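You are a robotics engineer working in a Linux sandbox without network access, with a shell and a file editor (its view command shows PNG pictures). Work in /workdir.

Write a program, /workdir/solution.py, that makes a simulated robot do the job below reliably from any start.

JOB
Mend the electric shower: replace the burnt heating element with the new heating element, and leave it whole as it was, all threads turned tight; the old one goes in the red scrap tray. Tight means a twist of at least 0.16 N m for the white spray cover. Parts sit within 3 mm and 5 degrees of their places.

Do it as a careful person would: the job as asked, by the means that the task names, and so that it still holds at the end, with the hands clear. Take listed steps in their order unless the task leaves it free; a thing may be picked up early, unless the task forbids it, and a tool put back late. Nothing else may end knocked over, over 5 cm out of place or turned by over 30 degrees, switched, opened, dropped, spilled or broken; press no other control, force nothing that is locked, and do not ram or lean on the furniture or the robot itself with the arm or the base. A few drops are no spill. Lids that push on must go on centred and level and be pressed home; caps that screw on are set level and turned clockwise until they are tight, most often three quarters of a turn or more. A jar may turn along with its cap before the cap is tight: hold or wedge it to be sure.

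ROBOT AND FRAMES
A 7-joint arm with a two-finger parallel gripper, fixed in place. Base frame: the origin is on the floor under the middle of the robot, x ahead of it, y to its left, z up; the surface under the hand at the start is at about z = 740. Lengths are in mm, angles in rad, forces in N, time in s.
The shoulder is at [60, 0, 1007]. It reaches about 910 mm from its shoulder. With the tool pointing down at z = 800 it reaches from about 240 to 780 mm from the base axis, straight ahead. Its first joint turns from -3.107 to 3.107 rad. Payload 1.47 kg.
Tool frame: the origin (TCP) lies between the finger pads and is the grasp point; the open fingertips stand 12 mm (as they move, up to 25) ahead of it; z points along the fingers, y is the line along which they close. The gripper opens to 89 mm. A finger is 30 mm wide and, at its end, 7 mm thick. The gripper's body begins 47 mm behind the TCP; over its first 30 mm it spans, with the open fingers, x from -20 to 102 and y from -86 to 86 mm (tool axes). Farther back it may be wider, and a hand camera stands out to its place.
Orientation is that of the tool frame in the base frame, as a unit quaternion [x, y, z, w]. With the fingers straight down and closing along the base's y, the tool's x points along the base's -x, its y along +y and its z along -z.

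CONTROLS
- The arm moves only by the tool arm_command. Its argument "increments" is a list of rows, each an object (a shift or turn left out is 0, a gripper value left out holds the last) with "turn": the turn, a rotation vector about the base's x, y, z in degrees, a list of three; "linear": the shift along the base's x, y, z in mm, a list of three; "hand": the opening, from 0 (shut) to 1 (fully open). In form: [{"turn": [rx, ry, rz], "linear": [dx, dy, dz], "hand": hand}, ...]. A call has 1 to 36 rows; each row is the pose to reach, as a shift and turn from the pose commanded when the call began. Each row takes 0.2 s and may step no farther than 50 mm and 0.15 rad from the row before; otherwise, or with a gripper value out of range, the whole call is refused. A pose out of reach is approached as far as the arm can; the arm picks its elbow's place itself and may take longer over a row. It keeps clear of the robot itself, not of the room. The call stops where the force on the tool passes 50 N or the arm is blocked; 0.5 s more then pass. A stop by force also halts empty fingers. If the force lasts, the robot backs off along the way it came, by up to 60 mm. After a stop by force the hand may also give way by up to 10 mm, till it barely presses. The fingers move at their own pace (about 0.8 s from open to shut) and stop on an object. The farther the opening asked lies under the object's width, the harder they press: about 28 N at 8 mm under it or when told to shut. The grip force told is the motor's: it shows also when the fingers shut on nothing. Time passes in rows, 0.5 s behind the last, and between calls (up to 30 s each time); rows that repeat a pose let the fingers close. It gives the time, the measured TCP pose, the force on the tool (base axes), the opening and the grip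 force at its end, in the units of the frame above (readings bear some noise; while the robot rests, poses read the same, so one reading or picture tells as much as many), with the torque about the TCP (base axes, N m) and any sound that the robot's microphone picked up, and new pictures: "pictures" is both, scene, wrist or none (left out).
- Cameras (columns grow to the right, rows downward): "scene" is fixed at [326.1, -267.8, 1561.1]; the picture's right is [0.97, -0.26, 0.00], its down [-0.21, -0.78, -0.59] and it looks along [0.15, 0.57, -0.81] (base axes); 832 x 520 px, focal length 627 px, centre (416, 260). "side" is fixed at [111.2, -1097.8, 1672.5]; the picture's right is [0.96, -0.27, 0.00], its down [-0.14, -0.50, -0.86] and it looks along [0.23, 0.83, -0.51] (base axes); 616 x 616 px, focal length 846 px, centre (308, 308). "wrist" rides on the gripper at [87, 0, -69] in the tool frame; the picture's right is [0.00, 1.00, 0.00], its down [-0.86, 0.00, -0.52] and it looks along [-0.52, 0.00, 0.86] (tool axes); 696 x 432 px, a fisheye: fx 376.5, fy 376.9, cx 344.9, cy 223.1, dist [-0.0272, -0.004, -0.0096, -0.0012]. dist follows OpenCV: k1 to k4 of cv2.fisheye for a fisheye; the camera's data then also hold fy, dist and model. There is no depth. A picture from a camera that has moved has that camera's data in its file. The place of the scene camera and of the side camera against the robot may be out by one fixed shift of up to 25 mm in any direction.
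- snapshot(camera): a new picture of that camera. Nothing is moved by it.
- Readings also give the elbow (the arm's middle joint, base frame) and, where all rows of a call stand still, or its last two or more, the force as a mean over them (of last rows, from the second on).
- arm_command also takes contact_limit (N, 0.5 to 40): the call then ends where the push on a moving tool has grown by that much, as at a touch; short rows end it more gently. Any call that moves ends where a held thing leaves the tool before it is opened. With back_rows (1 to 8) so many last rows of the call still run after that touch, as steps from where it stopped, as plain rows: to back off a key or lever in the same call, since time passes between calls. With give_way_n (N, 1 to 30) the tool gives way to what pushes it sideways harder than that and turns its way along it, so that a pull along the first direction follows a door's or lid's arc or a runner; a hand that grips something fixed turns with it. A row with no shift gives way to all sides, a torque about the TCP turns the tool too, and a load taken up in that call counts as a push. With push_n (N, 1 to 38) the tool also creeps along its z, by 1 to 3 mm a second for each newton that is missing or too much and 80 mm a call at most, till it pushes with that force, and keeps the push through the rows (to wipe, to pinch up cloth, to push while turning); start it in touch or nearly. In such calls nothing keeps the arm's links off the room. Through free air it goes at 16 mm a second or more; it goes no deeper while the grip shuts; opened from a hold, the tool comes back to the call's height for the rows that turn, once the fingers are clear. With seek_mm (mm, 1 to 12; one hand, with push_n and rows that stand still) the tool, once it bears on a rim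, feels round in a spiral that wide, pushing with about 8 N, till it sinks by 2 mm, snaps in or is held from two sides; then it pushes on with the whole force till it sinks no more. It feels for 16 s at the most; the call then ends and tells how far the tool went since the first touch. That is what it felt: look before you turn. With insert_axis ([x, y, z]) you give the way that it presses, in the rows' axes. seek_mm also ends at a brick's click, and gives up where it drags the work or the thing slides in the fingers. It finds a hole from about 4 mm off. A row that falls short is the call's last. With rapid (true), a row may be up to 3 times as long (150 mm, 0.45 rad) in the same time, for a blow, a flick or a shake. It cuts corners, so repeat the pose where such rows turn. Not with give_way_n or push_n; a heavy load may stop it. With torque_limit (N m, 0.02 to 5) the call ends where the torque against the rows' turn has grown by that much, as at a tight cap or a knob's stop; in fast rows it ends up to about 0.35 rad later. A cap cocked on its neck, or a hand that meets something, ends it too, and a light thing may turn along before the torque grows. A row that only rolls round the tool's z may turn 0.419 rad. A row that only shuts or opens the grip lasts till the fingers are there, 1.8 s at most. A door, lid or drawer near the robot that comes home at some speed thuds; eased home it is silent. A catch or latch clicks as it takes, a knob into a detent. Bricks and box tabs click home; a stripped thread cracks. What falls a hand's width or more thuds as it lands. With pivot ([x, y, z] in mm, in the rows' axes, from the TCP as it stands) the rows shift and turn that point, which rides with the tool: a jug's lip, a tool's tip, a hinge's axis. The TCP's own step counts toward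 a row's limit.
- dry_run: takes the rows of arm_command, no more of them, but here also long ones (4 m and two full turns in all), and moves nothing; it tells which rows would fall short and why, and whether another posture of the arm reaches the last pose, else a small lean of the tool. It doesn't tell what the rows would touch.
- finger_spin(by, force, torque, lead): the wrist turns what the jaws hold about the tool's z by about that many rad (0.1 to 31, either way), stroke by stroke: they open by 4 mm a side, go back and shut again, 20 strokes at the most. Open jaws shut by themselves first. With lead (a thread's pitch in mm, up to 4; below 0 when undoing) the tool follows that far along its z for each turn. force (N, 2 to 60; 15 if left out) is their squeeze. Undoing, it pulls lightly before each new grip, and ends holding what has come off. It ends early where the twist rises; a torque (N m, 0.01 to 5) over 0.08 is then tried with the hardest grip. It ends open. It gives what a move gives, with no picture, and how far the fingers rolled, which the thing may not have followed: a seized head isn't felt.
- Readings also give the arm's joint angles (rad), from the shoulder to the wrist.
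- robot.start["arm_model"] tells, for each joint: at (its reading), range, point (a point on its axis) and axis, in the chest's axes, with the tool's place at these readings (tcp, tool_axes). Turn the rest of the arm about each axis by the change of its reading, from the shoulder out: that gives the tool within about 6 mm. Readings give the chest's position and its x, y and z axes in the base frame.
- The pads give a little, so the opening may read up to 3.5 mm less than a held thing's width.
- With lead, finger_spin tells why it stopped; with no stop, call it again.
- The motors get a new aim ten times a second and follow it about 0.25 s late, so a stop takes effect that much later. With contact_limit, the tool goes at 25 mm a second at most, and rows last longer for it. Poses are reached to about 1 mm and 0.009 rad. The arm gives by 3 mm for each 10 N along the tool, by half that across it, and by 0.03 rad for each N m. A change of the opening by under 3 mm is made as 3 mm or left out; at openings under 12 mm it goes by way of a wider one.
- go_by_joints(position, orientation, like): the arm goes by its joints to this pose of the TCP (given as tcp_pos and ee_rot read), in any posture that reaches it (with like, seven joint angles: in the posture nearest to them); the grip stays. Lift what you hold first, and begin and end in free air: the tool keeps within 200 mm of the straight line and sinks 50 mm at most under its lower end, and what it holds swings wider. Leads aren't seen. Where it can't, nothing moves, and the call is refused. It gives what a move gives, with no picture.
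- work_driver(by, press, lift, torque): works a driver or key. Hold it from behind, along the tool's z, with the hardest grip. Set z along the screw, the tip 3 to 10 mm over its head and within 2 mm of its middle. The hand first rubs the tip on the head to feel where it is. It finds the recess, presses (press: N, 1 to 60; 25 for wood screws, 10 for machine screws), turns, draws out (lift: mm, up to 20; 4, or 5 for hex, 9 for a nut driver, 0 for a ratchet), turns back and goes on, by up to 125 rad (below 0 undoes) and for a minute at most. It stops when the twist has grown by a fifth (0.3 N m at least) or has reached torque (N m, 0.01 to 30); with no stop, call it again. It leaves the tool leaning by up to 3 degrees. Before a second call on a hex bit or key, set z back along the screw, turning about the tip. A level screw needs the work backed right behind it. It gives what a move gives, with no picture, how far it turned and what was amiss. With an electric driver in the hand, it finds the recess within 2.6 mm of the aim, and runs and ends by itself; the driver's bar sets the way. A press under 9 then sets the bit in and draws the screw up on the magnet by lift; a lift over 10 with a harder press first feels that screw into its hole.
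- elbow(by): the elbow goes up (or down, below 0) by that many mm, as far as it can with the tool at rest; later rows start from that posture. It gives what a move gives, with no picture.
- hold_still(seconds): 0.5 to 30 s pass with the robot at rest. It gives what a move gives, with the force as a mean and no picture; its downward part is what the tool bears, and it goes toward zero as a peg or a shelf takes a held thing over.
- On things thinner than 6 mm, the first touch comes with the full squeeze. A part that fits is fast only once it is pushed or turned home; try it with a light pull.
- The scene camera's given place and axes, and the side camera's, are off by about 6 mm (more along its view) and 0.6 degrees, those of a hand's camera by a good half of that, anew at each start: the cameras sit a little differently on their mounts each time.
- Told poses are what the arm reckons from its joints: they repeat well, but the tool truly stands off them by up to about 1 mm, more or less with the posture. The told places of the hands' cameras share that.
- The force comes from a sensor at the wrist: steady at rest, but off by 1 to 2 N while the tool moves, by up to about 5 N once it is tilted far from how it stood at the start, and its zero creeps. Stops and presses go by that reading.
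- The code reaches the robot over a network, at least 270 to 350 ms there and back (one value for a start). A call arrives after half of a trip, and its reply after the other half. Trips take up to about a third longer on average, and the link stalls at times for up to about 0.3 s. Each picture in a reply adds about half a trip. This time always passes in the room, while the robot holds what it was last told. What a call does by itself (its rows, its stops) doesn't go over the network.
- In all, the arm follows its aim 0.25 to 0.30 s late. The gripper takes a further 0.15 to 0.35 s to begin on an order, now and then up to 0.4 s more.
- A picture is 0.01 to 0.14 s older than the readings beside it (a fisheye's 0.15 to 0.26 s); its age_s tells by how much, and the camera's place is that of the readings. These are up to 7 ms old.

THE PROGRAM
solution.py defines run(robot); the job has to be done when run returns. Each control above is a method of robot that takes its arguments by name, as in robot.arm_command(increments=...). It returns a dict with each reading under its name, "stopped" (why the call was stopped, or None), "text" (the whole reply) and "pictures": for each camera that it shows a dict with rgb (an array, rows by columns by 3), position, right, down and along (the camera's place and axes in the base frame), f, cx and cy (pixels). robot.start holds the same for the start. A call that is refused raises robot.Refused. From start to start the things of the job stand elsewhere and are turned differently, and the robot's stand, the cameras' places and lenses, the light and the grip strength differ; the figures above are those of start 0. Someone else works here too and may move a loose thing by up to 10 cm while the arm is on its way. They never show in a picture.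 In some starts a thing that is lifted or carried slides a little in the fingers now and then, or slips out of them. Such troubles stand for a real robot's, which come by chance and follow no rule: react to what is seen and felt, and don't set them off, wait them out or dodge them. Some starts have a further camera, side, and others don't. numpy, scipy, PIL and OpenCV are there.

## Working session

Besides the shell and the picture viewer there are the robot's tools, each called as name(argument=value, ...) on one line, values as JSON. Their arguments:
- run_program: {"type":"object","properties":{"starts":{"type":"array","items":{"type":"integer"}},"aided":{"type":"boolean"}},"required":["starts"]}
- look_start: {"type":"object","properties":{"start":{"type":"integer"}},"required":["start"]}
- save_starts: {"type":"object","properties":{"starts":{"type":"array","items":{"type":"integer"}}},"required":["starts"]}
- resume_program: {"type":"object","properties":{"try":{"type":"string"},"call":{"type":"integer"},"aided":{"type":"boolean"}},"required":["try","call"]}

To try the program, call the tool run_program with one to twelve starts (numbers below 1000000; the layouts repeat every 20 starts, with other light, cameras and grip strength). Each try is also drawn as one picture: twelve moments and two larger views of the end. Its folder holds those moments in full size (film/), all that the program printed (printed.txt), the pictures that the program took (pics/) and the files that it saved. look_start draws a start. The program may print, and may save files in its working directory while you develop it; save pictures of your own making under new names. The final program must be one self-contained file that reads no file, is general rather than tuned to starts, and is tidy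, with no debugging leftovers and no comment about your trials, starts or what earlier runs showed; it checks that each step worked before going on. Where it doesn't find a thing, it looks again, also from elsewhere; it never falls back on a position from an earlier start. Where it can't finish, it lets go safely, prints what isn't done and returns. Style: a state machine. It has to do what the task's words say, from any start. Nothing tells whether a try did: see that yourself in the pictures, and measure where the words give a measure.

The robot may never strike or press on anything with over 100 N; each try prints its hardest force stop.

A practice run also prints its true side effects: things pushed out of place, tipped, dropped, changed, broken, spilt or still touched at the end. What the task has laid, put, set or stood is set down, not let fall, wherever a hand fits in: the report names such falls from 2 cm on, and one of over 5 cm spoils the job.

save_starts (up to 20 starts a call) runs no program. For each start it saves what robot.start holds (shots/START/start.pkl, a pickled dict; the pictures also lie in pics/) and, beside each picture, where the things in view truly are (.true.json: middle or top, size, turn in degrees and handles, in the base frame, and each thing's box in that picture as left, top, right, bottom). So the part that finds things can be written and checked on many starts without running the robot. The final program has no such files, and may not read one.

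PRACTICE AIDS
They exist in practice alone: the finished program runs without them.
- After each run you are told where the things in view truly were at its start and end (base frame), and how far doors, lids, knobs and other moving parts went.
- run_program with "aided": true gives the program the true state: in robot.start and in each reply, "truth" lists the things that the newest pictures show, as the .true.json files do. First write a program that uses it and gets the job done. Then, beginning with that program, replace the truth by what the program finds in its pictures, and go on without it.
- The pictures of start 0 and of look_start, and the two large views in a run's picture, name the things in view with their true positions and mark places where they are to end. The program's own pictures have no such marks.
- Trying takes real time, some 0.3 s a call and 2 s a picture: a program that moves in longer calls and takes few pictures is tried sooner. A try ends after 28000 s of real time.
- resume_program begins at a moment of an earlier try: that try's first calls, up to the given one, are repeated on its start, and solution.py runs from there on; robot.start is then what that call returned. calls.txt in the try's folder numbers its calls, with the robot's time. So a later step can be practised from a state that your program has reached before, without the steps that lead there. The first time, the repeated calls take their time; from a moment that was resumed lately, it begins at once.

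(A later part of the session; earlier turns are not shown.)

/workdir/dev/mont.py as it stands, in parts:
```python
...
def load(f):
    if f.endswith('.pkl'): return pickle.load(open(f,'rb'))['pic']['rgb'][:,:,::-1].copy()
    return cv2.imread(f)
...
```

```bash
cd /workdir; ls; ls dev runs; cat dev/explib.py; cat dev/geo.py
```

```text
dev
pics
runs
shots
solution.py
start0
tmp
dev:
e1.py
e2.py
explib.py
fix6.npy
geo.py
mont.py
t1.py
t2.py
t3.py
t4.py

runs:
002_start6
003_start6
004_start6
005_start6
006_start6
007_start6
008_start6
009_start6
010_start6
import numpy as np, cv2, pickle
from scipy.spatial.transform import Rotation as Rot
np.set_printoptions(precision=2, suppress=True, linewidth=160)
R0 = np.diag([-1.0, 1.0, -1.0])
def rz(d): return Rot.from_euler('z', d, degrees=True).as_matrix()
def ry(d): return Rot.from_euler('y', d, degrees=True).as_matrix()
def rx(d): return Rot.from_euler('x', d, degrees=True).as_matrix()
def down(yaw=0.0, pitch=0.0):
    return rz(yaw) @ R0 @ ry(pitch)
class Arm:
    def __init__(s, robot):
        s.r = robot; s.n = 0; s.log=[]; s.take(robot.start); s.cp = s.p.copy(); s.cR = s.R.copy()
    def take(s, d):
        s.last = d
        s.p = np.array(d['tcp_pos'], float); s.R = Rot.from_quat(d['ee_rot']).as_matrix()
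        return d
    def say(s, tag=''):
        d = s.last
        print('--', tag, 't', d['t'], 'p', s.p, 'err', s.p - s.cp, 'aerr', np.degrees(Rot.from_matrix(s.R @ s.cR.T).as_rotvec()), 'F', d.get('mean force', d['force']), 'T', d['wrist_torque'], 'op', d['opening'], 'gf', d['grasp_force'], 'q', d['joint angles'], 'STOP', d['stopped'], d.get('sound', ''))
    def full(s, tag=''):
        print('--', tag, s.last['text'].replace('\n', ' | '))
    def go(s, p=None, R=None, hand=None, step=40., astep=0.14, hold=0, **kw):
        p = s.cp if p is None else np.array(p, float); R = s.cR if R is None else R
        while True:
            d = p - s.cp; w = Rot.from_matrix(R @ s.cR.T).as_rotvec()
            n = max(1, int(np.ceil(max(np.linalg.norm(d) / step, np.linalg.norm(w) / astep))))
            m = min(n, 36 - hold)
            rows = [dict(linear=(d * i / n).tolist(), turn=np.degrees(w * i / n).tolist()) for i in range(1, m + 1)]
            rows += [dict(rows[-1]) for _ in range(hold)]
            if hand is not None:
                for r in rows: r['hand'] = float(np.clip(hand / 89.0, 0, 1))
            o = s.take(s.r.arm_command(increments=rows, **kw))
            if o['stopped'] or any(k in kw for k in ('push_n', 'give_way_n')):
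                s.cp = s.p.copy(); s.cR = s.R.copy(); return o
            s.cp = s.cp + d * m / n; s.cR = Rot.from_rotvec(w * m / n).as_matrix() @ s.cR
            if np.linalg.norm(s.cp - s.p) > 8 or Rot.from_matrix(s.cR @ s.R.T).magnitude() > 0.05:
                s.full('SHORT'); s.sync(); return o
            if m == n: return o
    def sync(s): s.cp = s.p.copy(); s.cR = s.R.copy()
    def grip(s, w): return s.go(hand=w, hold=2)
    def snap(s, name, cam='wrist'):
        o = s.r.snapshot(camera=cam)
        pic = o['pictures'][cam]
        pickle.dump(dict(pic=pic, p=s.p, R=s.R, opening=s.last['opening'], truth=o.get('truth')), open(name + '.pkl', 'wb'))
        return o
def truth(d, name):
    for t in d.get('truth', []):
        if t['name'] == name: return t
def cam_pose(target, dist, yaw, tiltcam):
    """tool pose so that the wrist camera looks at target from dist, camera axis tilted by tiltcam from straight down"""
    R = down(yaw, 31.0 - tiltcam)
    a = R @ np.array([-0.515, 0, 0.857])
    return np.array(target) - a * dist - R @ np.array([87, 0, -69.]), R
class Kin:
    def __init__(s, start):
        m = start['arm_model']; A = np.array(start['chest axes'], float).T; o = np.array(start['chest position'], float)
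        s.q0 = np.array(m['at']); s.lim = np.array(m['range'])
        s.pt = np.array(m['point']) @ A.T + o; s.ax = np.array(m['axis']) @ A.T; s.ax /= np.linalg.norm(s.ax, axis=1)[:, None]
        s.p0 = A @ m['tcp'] + o; s.R0 = A @ np.array(m['tool_axes']).T
    def fk(s, q):
        R = np.eye(3); t = np.zeros(3); pts = []; axs = []
        for i in range(7):
            pts.append(R @ s.pt[i] + t); axs.append(R @ s.ax[i])
            Ri = Rot.from_rotvec(s.ax[i] * (q[i] - s.q0[i])).as_matrix()
            t = t + R @ (s.pt[i] - Ri @ s.pt[i]); R = R @ Ri
        return R @ s.p0 + t, R @ s.R0, np.array(pts), np.array(axs)
    def ik(s, p, R, q7, q3=0.):
        az = np.arctan2(p[1] - s.pt[0][1], p[0] - s.pt[0][0])
        q = np.array([az - q3, .4, q3, 1.7, 0, 1.2, q7]); free = [0, 1, 3, 4, 5, 6]
        for it in range(100):
            pp, RR, pts, axs = s.fk(q)
            e = np.r_[(p - pp) / 300, Rot.from_matrix(R @ RR.T).as_rotvec()]
            if np.linalg.norm(e) < 1e-4: return q
            J = np.c_[np.cross(axs, pp - pts) / 300, axs].T[:, free]
            dq = J.T @ np.linalg.solve(J @ J.T + 1e-3 * np.eye(6), e)
            q[free] += dq * min(1, .3 / np.abs(dq).max())
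def joints(a, k, p, R, q7, q3=0., hand=None):
    q = k.ik(np.array(p, float), R, q7, q3)
    o = a.take(a.r.go_by_joints(position=list(map(float, p)), orientation=Rot.from_matrix(R).as_quat().tolist(), like=q.tolist()))
    a.cp = np.array(p, float); a.cR = R; print('like', q); return o
import numpy as np, cv2, pickle, glob
from scipy.spatial.transform import Rotation as Rot
from scipy.optimize import least_squares
np.set_printoptions(precision=2, suppress=True, linewidth=160)
class Cam:
    def __init__(s, pic, fix=None):
        s.pic=pic; s.rgb=pic['rgb']; s.p0=np.array(pic['position'],float)
        s.R0=Rot.from_matrix(np.array([pic['right'],pic['down'],pic['along']],float).T).as_matrix()
        s.f=np.array([pic['f'],pic.get('fy',pic['f'])]); s.c=np.array([pic['cx'],pic['cy']])
        s.k=np.array(pic['dist']) if pic.get('model')=='fisheye' else None
        s.setfix(np.zeros(6) if fix is None else fix)
    def setfix(s,x):
        s.p=s.p0+s.R0@x[:3]; s.R=s.R0@Rot.from_rotvec(x[3:6]).as_matrix()
        s.dc = x[6:8] if len(x)>6 else np.zeros(2)
    def proj(s,P):
        q=(np.asarray(P,float)-s.p)@s.R
        if s.k is None: return q[...,:2]/q[...,2:]*s.f+s.c
        r=np.linalg.norm(q[...,:2],axis=-1)+1e-9; t=np.arctan2(r,q[...,2]); t2=t*t
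        td=t*(1+t2*(s.k[0]+t2*(s.k[1]+t2*(s.k[2]+t2*s.k[3]))))
        return q[...,:2]*(td/r)[...,None]*s.f+s.c+s.dc
    def ray(s,uv):
        m=(np.asarray(uv,float)-s.c-s.dc)/s.f
        if s.k is None: d=np.concatenate([m,np.ones_like(m[...,:1])],-1)
        else:
            td=np.linalg.norm(m,axis=-1)+1e-9; t=td.copy()
            for _ in range(12):
                t2=t*t; t=td/(1+t2*(s.k[0]+t2*(s.k[1]+t2*(s.k[2]+t2*s.k[3]))))
            d=np.concatenate([m*(np.sin(t)/td)[...,None],np.cos(t)[...,None]],-1)
        return d@s.R.T
    def hit(s,uv,z):
        d=s.ray(uv); return s.p+d*((z-s.p[2])/d[...,2])[...,None]
    def plane(s,o,ex,ey,nx,ny,res):
        gx,gy=np.meshgrid((np.arange(nx)-(nx-1)/2)*res,(np.arange(ny)-(ny-1)/2)*res)
        P=np.array(o)+gx[...,None]*np.array(ex)+gy[...,None]*np.array(ey)
        uv=s.proj(P).astype(np.float32)
        return cv2.remap(s.rgb,uv[...,0],uv[...,1],cv2.INTER_CUBIC)
def load(f,fix=None):
    d=pickle.load(open(f,'rb')); c=Cam(d['pic'],fix); c.d=d; return c
def grid(im,res,step=10,o=(0,0)):
    im=np.clip(im[:,:,::-1]*1.4,0,255).astype(np.uint8).copy(); H,W=im.shape[:2]; ov=im.copy()
    for k in range(-40,41):
        x=int(round((W-1)/2+k*step/res)); y=int(round((H-1)/2+k*step/res))
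        cv2.line(ov,(x,0),(x,H),(0,255,255),1); cv2.line(ov,(0,y),(W,y),(0,255,255),1)
        cv2.putText(im,str(k*step+o[0]),(x+2,12),0,0.4,(0,255,255),1); cv2.putText(im,str(k*step+o[1]),(2,y-2),0,0.4,(0,255,255),1)
    return cv2.addWeighted(im,0.8,ov,0.2,0)
def dots(c):
    g=cv2.GaussianBlur(c.rgb.astype(np.float32).mean(2),(0,0),1.0)
    bg=cv2.morphologyEx(g,cv2.MORPH_CLOSE,cv2.getStructuringElement(cv2.MORPH_ELLIPSE,(13,13)))
    d=(bg-g)/np.maximum(bg,60)
    n,lab,st,_=cv2.connectedComponentsWithStats((d>0.12).astype(np.uint8))
    out=[]
    for i in range(1,n):
        x,y,w,h,a=st[i]
        if 4<=a<=130 and max(w,h)<=15 and d[lab==i].max()>0.2:
            yy,xx=np.nonzero(lab==i); ww=d[yy,xx]-0.1
            out.append([(xx*ww).sum()/ww.sum(),(yy*ww).sum()/ww.sum()])
    return np.array(out)
MOUNT=Rot.from_matrix(np.array([[0,-0.856,-0.517],[1,0,0],[0,-0.517,0.856]])).as_matrix()
FIX6=np.r_[-1.94,-2.46,4.35,np.radians([-0.16,0.15,0.32])]
def load6(f,fix=FIX6):
    c=load(f); c.p0=c.d['p']+c.d['R']@[86.6,0,-69.2]; c.R0=c.d['R']@MOUNT; c.setfix(fix); return c
def tri(cs,uvs):
    A=np.zeros((3,3)); b=np.zeros(3)
    for c,uv in zip(cs,uvs):
        d=c.ray(uv); M=np.eye(3)-np.outer(d,d); A+=M; b+=M@c.p
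    return np.linalg.solve(A,b)
```

View /workdir/start0/pics/000_wrist.png

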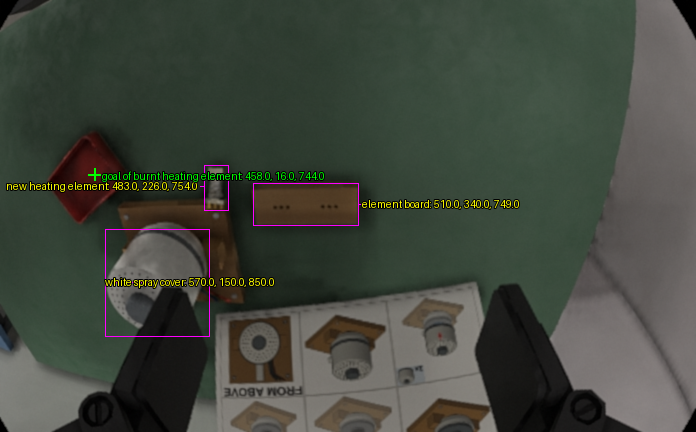

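View /workdir/start0/pics/000_scene.png

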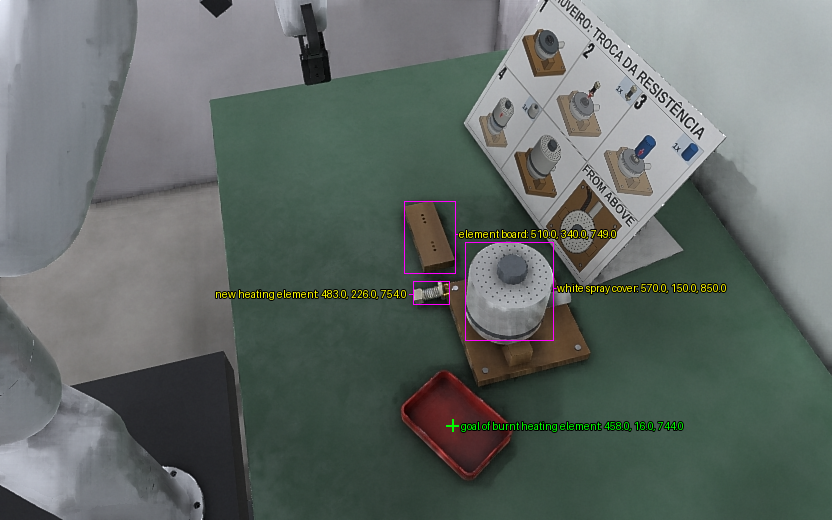

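```bash
cd /workdir; cat dev/mont.py; cat dev/e2.py; ls shots/0 shots/0/pics runs/007_start6 runs/009_start6; cat shots/0/pics/*wrist.true.json
```

```text
import sys, pickle, numpy as np, cv2
def load(f):
    if f.endswith('.pkl'): return pickle.load(open(f,'rb'))['pic']['rgb'][:,:,::-1].copy()
    return cv2.imread(f)
def mont(files, cols=2, scale=1.3, crop=None, out='/workdir/tmp/a.png', gain=1.3):
    ims=[]
    for f in files:
        im=load(f) if isinstance(f,str) else f
        if crop: im=im[crop[1]:crop[3],crop[0]:crop[2]]
        im=cv2.resize(im,None,fx=scale,fy=scale,interpolation=cv2.INTER_CUBIC)
        im=np.clip(im*gain,0,255).astype(np.uint8)
        if isinstance(f,str): cv2.putText(im,'/'.join(f.split('/')[-2:])[-28:],(5,18),0,0.55,(0,255,255),1)
        ims.append(im)
    H=max(i.shape[0] for i in ims); W=max(i.shape[1] for i in ims)
    ims=[cv2.copyMakeBorder(i,0,H-i.shape[0],0,W-i.shape[1],0) for i in ims]
    while len(ims)%cols: ims.append(ims[0]*0)
    cv2.imwrite(out,np.vstack([np.hstack(ims[i:i+cols]) for i in range(0,len(ims),cols)]))
if __name__=='__main__':
    import argparse
    p=argparse.ArgumentParser(); p.add_argument('f',nargs='+'); p.add_argument('-c',type=int,default=2); p.add_argument('-s',type=float,default=1.3); p.add_argument('-r',type=int,nargs=4); p.add_argument('-o',default='/workdir/tmp/a.png'); p.add_argument('-g',type=float,default=1.3)
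    a=p.parse_args(); mont(a.f,a.c,a.s,a.r,a.o,a.g)
def run(robot):
    a = Arm(robot); k=Kin(robot.start); a.say()
    joints(a,k,[500,250,1000],down(-90),-1.); a.full(); a.say()
    for p in ([570,250,950],[400,250,900],[400,50,900],[400,400,900],[570,250,950]):
        a.go(p,hold=2); a.say()
    for ax in range(3):
        for d in [.3,.3,.3,.3,.3,-.3,-.3,-.3,-.3,-.3,1,1,-1,-1,3,-3]:
            v=np.zeros(3); v[ax]=d; a.go(a.cp+v); print(ax,d,a.cp,a.p-a.cp)
    for i in range(4):
        a.go(hold=3); print(a.p-a.cp)
    for i in range(6):
        a.go(a.cp+[0,0,-8]); e=a.p-a.cp; a.go(a.cp+[0,0,8]); print(e,a.p-a.cp)
    for y in (0,-90,-180,-90,0,-90,-180):
        a.go(R=down(y)); a.say()
    o=robot.snapshot(camera='wrist'); print(o.keys())
    a.take(robot.elbow(by=200)); a.full()
runs/007_start6:
c0.pkl
c1.pkl
calls.txt
film
film.png
old0.pkl
old1.pkl
old2.pkl
old3.pkl
old5.pkl
old6.pkl
old7.pkl
pics
printed.txt
solution.py
t2s.pkl

runs/009_start6:
calls.txt
e11.pkl
e12.pkl
e13.pkl
e14.pkl
e15.pkl
e16.pkl
f0.pkl
f1.pkl
f2.pkl
f3.pkl
f4.pkl
film
film.png
h0.pkl
h1.pkl
h2.pkl
h3.pkl
h4.pkl
k00.pkl
k01.pkl
k02.pkl
k03.pkl
k04.pkl
k05.pkl
k06.pkl
k07.pkl
k08.pkl
k09.pkl
k10.pkl
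pics
printed.txt
solution.py

shots/0:
pics
start.pkl

shots/0/pics:
000_scene.json
000_scene.png
000_scene.true.json
000_side.json
000_side.png
000_side.true.json
000_wrist.json
000_wrist.png
000_wrist.true.json
{"time_s": 0.0, "things": [{"name": "new heating element", "centre": [483.0, 226.0, 754.0], "size": [26.0, 18.0, 54.0], "yaw": -98.0, "tilt": 105, "foot_top_z": [738.0, 770.0], "box": [204, 165, 228, 210]}, {"name": "white spray cover", "centre": [570.0, 150.0, 850.0], "size": [113.0, 113.0, 95.0], "yaw": -90.0, "tilt": 0, "foot_top_z": [802.0, 897.0], "box": [105, 229, 209, 336]}, {"name": "red scrap tray", "top": [458.0, 16.0, 744.0], "size": [124.0, 84.0], "yaw": -60.0}, {"name": "element board", "centre": [510.0, 340.0, 749.0], "size": [130.0, 50.0, 18.0], "yaw": -90.0, "tilt": 0, "foot_top_z": [740.0, 758.0], "box": [253, 183, 358, 225]}]}
```

```bash
cd /workdir/dev; python3 mont.py $(for i in 0 1 2 3 4 5 6 7 8 9 10 11; do ls ../shots/$i/pics/*scene.png; done) -c 3 -s 0.75 -o ../tmp/a.png; python3 - <<'E'
import pickle
for i in range(20):
    d=pickle.load(open(f'/workdir/shots/{i}/start.pkl','rb'))
    import json,glob
    T={}
    for f in glob.glob(f'/workdir/shots/{i}/pics/*.true.json'):
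        j=json.load(open(f))
        for t in (j if isinstance(j,list) else j['things']): T[t['name']]=t
    if i==0: print(T)
    print(i,d['tcp_pos'],list(d['pictures']))
E
```

```text
{'new heating element': {'name': 'new heating element', 'centre': [483.0, 226.0, 754.0], 'size': [26.0, 18.0, 54.0], 'yaw': -98.0, 'tilt': 105, 'foot_top_z': [738.0, 770.0], 'box': [413, 281, 449, 304]}, 'white spray cover': {'name': 'white spray cover', 'centre': [570.0, 150.0, 850.0], 'size': [113.0, 113.0, 95.0], 'yaw': -90.0, 'tilt': 0, 'foot_top_z': [802.0, 897.0], 'box': [465, 242, 553, 340]}, 'red scrap tray': {'name': 'red scrap tray', 'top': [458.0, 16.0, 744.0], 'size': [124.0, 84.0], 'yaw': -60.0}, 'element board': {'name': 'element board', 'centre': [510.0, 340.0, 749.0], 'size': [130.0, 50.0, 18.0], 'yaw': -90.0, 'tilt': 0, 'foot_top_z': [740.0, 758.0], 'box': [404, 201, 455, 273]}}
0 [370.4, 385.0, 1101.3] ['scene', 'wrist', 'side']
1 [212.7, 302.6, 1179.3] ['scene', 'wrist', 'side']
2 [433.7, 138.1, 1137.7] ['scene', 'wrist', 'side']
3 [390.1, 32.8, 1125.0] ['scene', 'wrist', 'side']
4 [470.8, -194.3, 1078.2] ['scene', 'wrist', 'side']
5 [193.7, 316.3, 1137.8] ['scene', 'wrist', 'side']
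6 [388.9, 47.1, 1165.6] ['scene', 'wrist', 'side']
7 [476.2, 240.6, 1159.5] ['scene', 'wrist', 'side']
8 [361.3, -28.0, 1133.2] ['scene', 'wrist', 'side']
9 [392.3, 36.2, 1124.4] ['scene', 'wrist', 'side']
10 [365.1, 140.7, 1126.0] ['scene', 'wrist', 'side']
11 [352.3, -67.2, 1177.3] ['scene', 'wrist', 'side']
12 [390.3, 29.3, 1095.7] ['scene', 'wrist', 'side']
13 [309.4, 301.1, 1168.7] ['scene', 'wrist', 'side']
14 [440.0, 204.6, 1119.5] ['scene', 'wrist', 'side']
15 [242.2, 353.5, 1138.9] ['scene', 'wrist', 'side']
16 [445.0, -32.2, 1084.8] ['scene', 'wrist', 'side']
17 [365.3, 140.0, 1115.3] ['scene', 'wrist', 'side']
18 [402.6, -81.3, 1085.5] ['scene', 'wrist', 'side']
19 [350.7, -110.1, 1157.6] ['scene', 'wrist', 'side']
```

View /workdir/tmp/a.png

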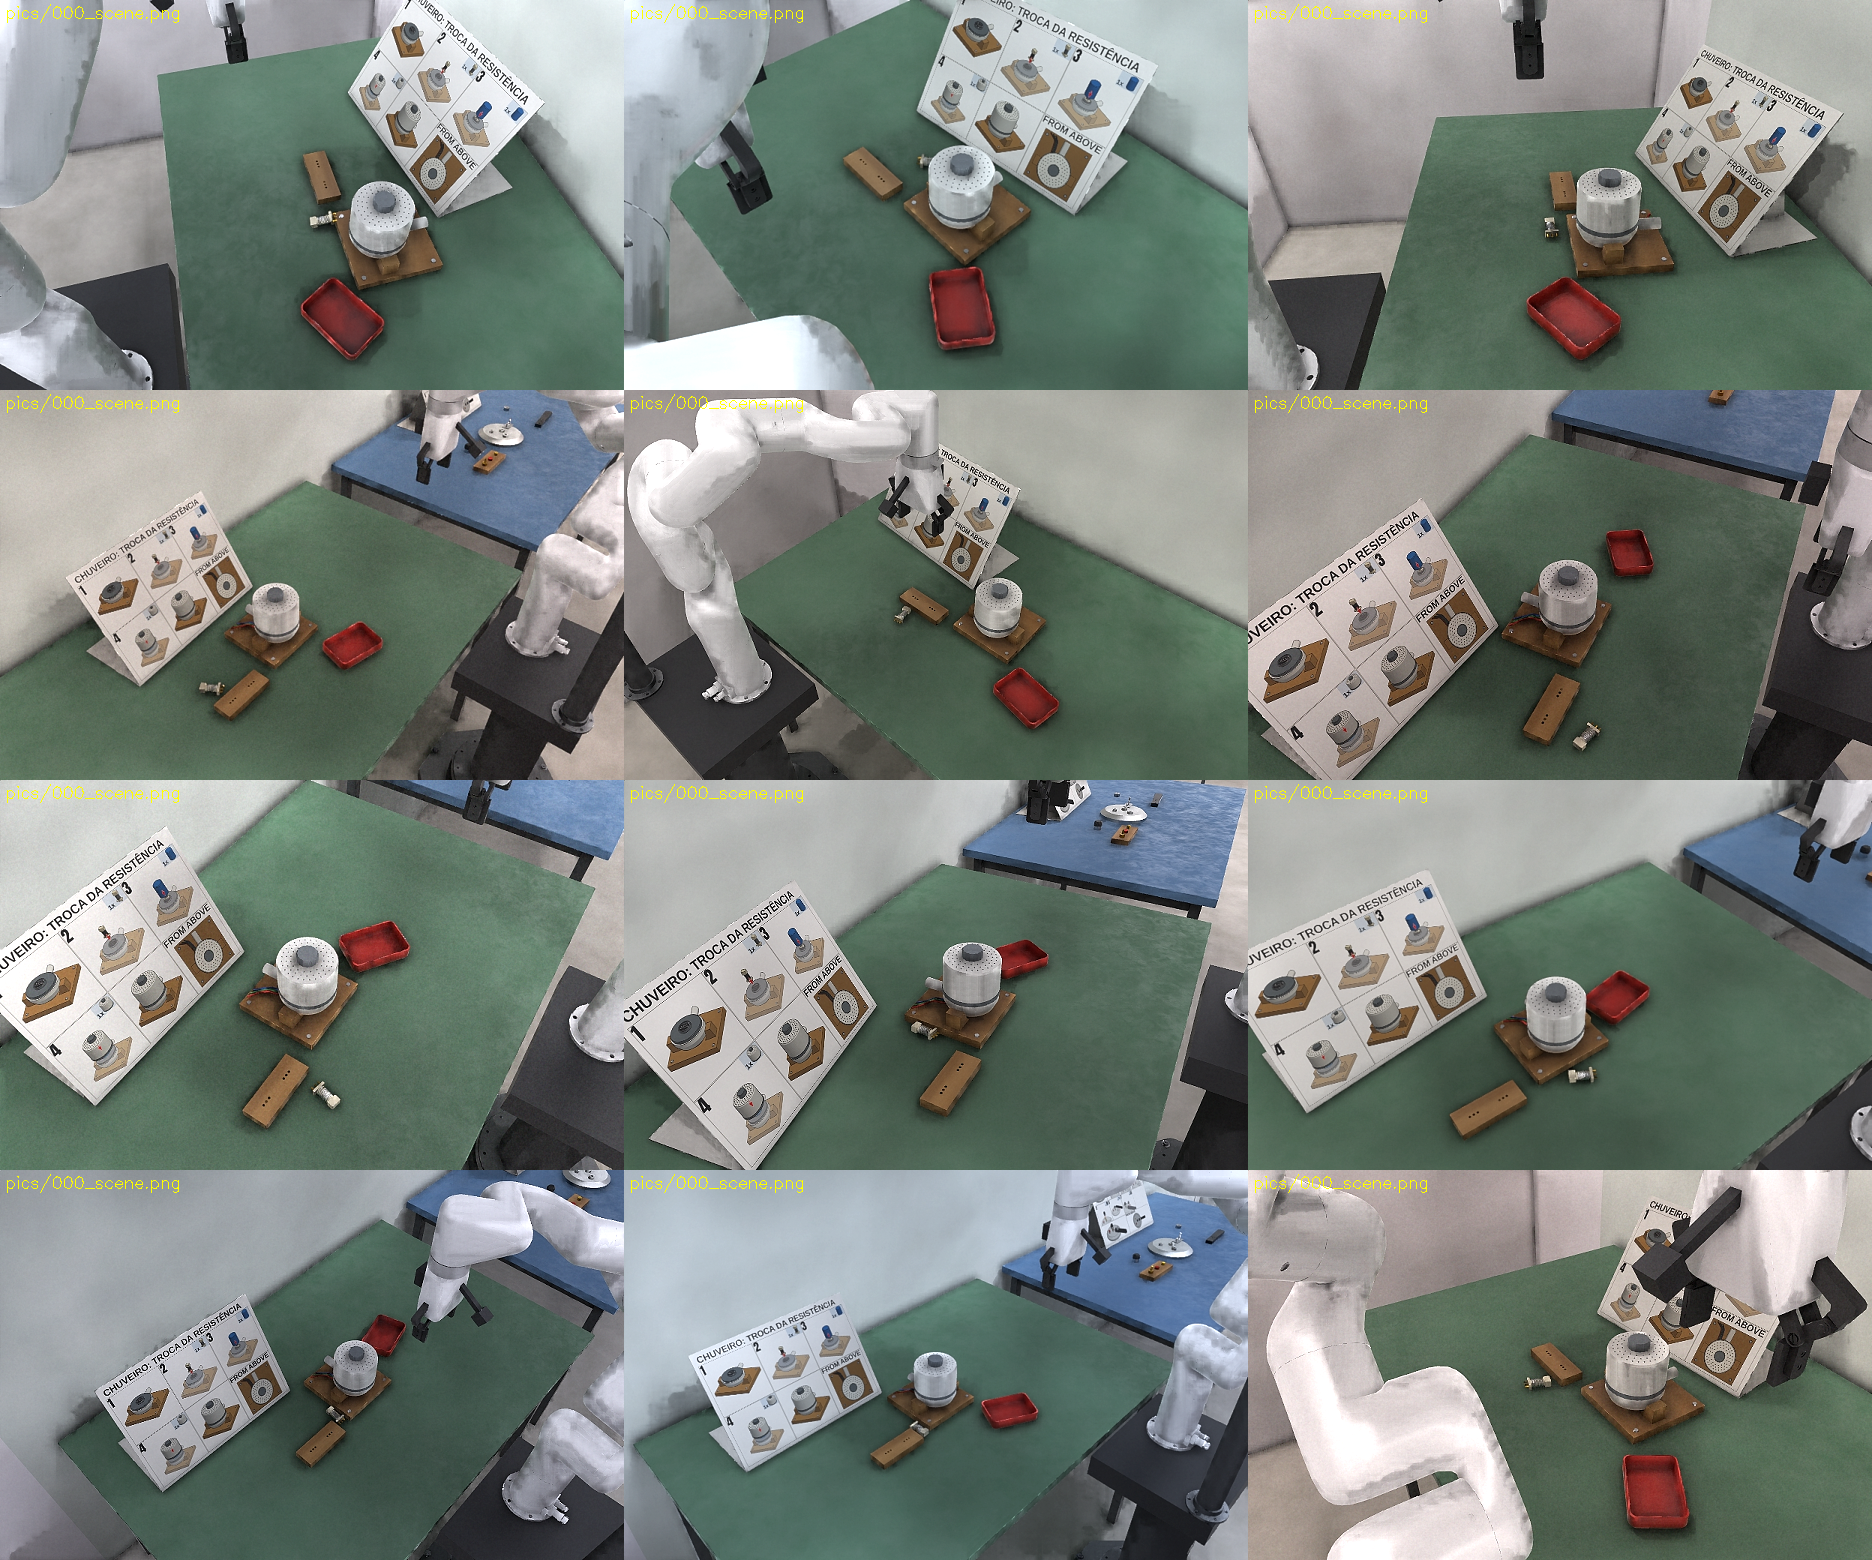

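```bash
cd /workdir/dev; python3 mont.py $(for i in 12 13 14 15 16 17 18 19; do ls ../shots/$i/pics/*scene.png; done) -c 3 -s 0.75 -o ../tmp/b.png; python3 mont.py ../runs/009_start6/e1[1-6].pkl ../runs/007_start6/old[0-7].pkl -c 3 -s 0.9 -o ../tmp/c.png
```

```text
(no output)
```

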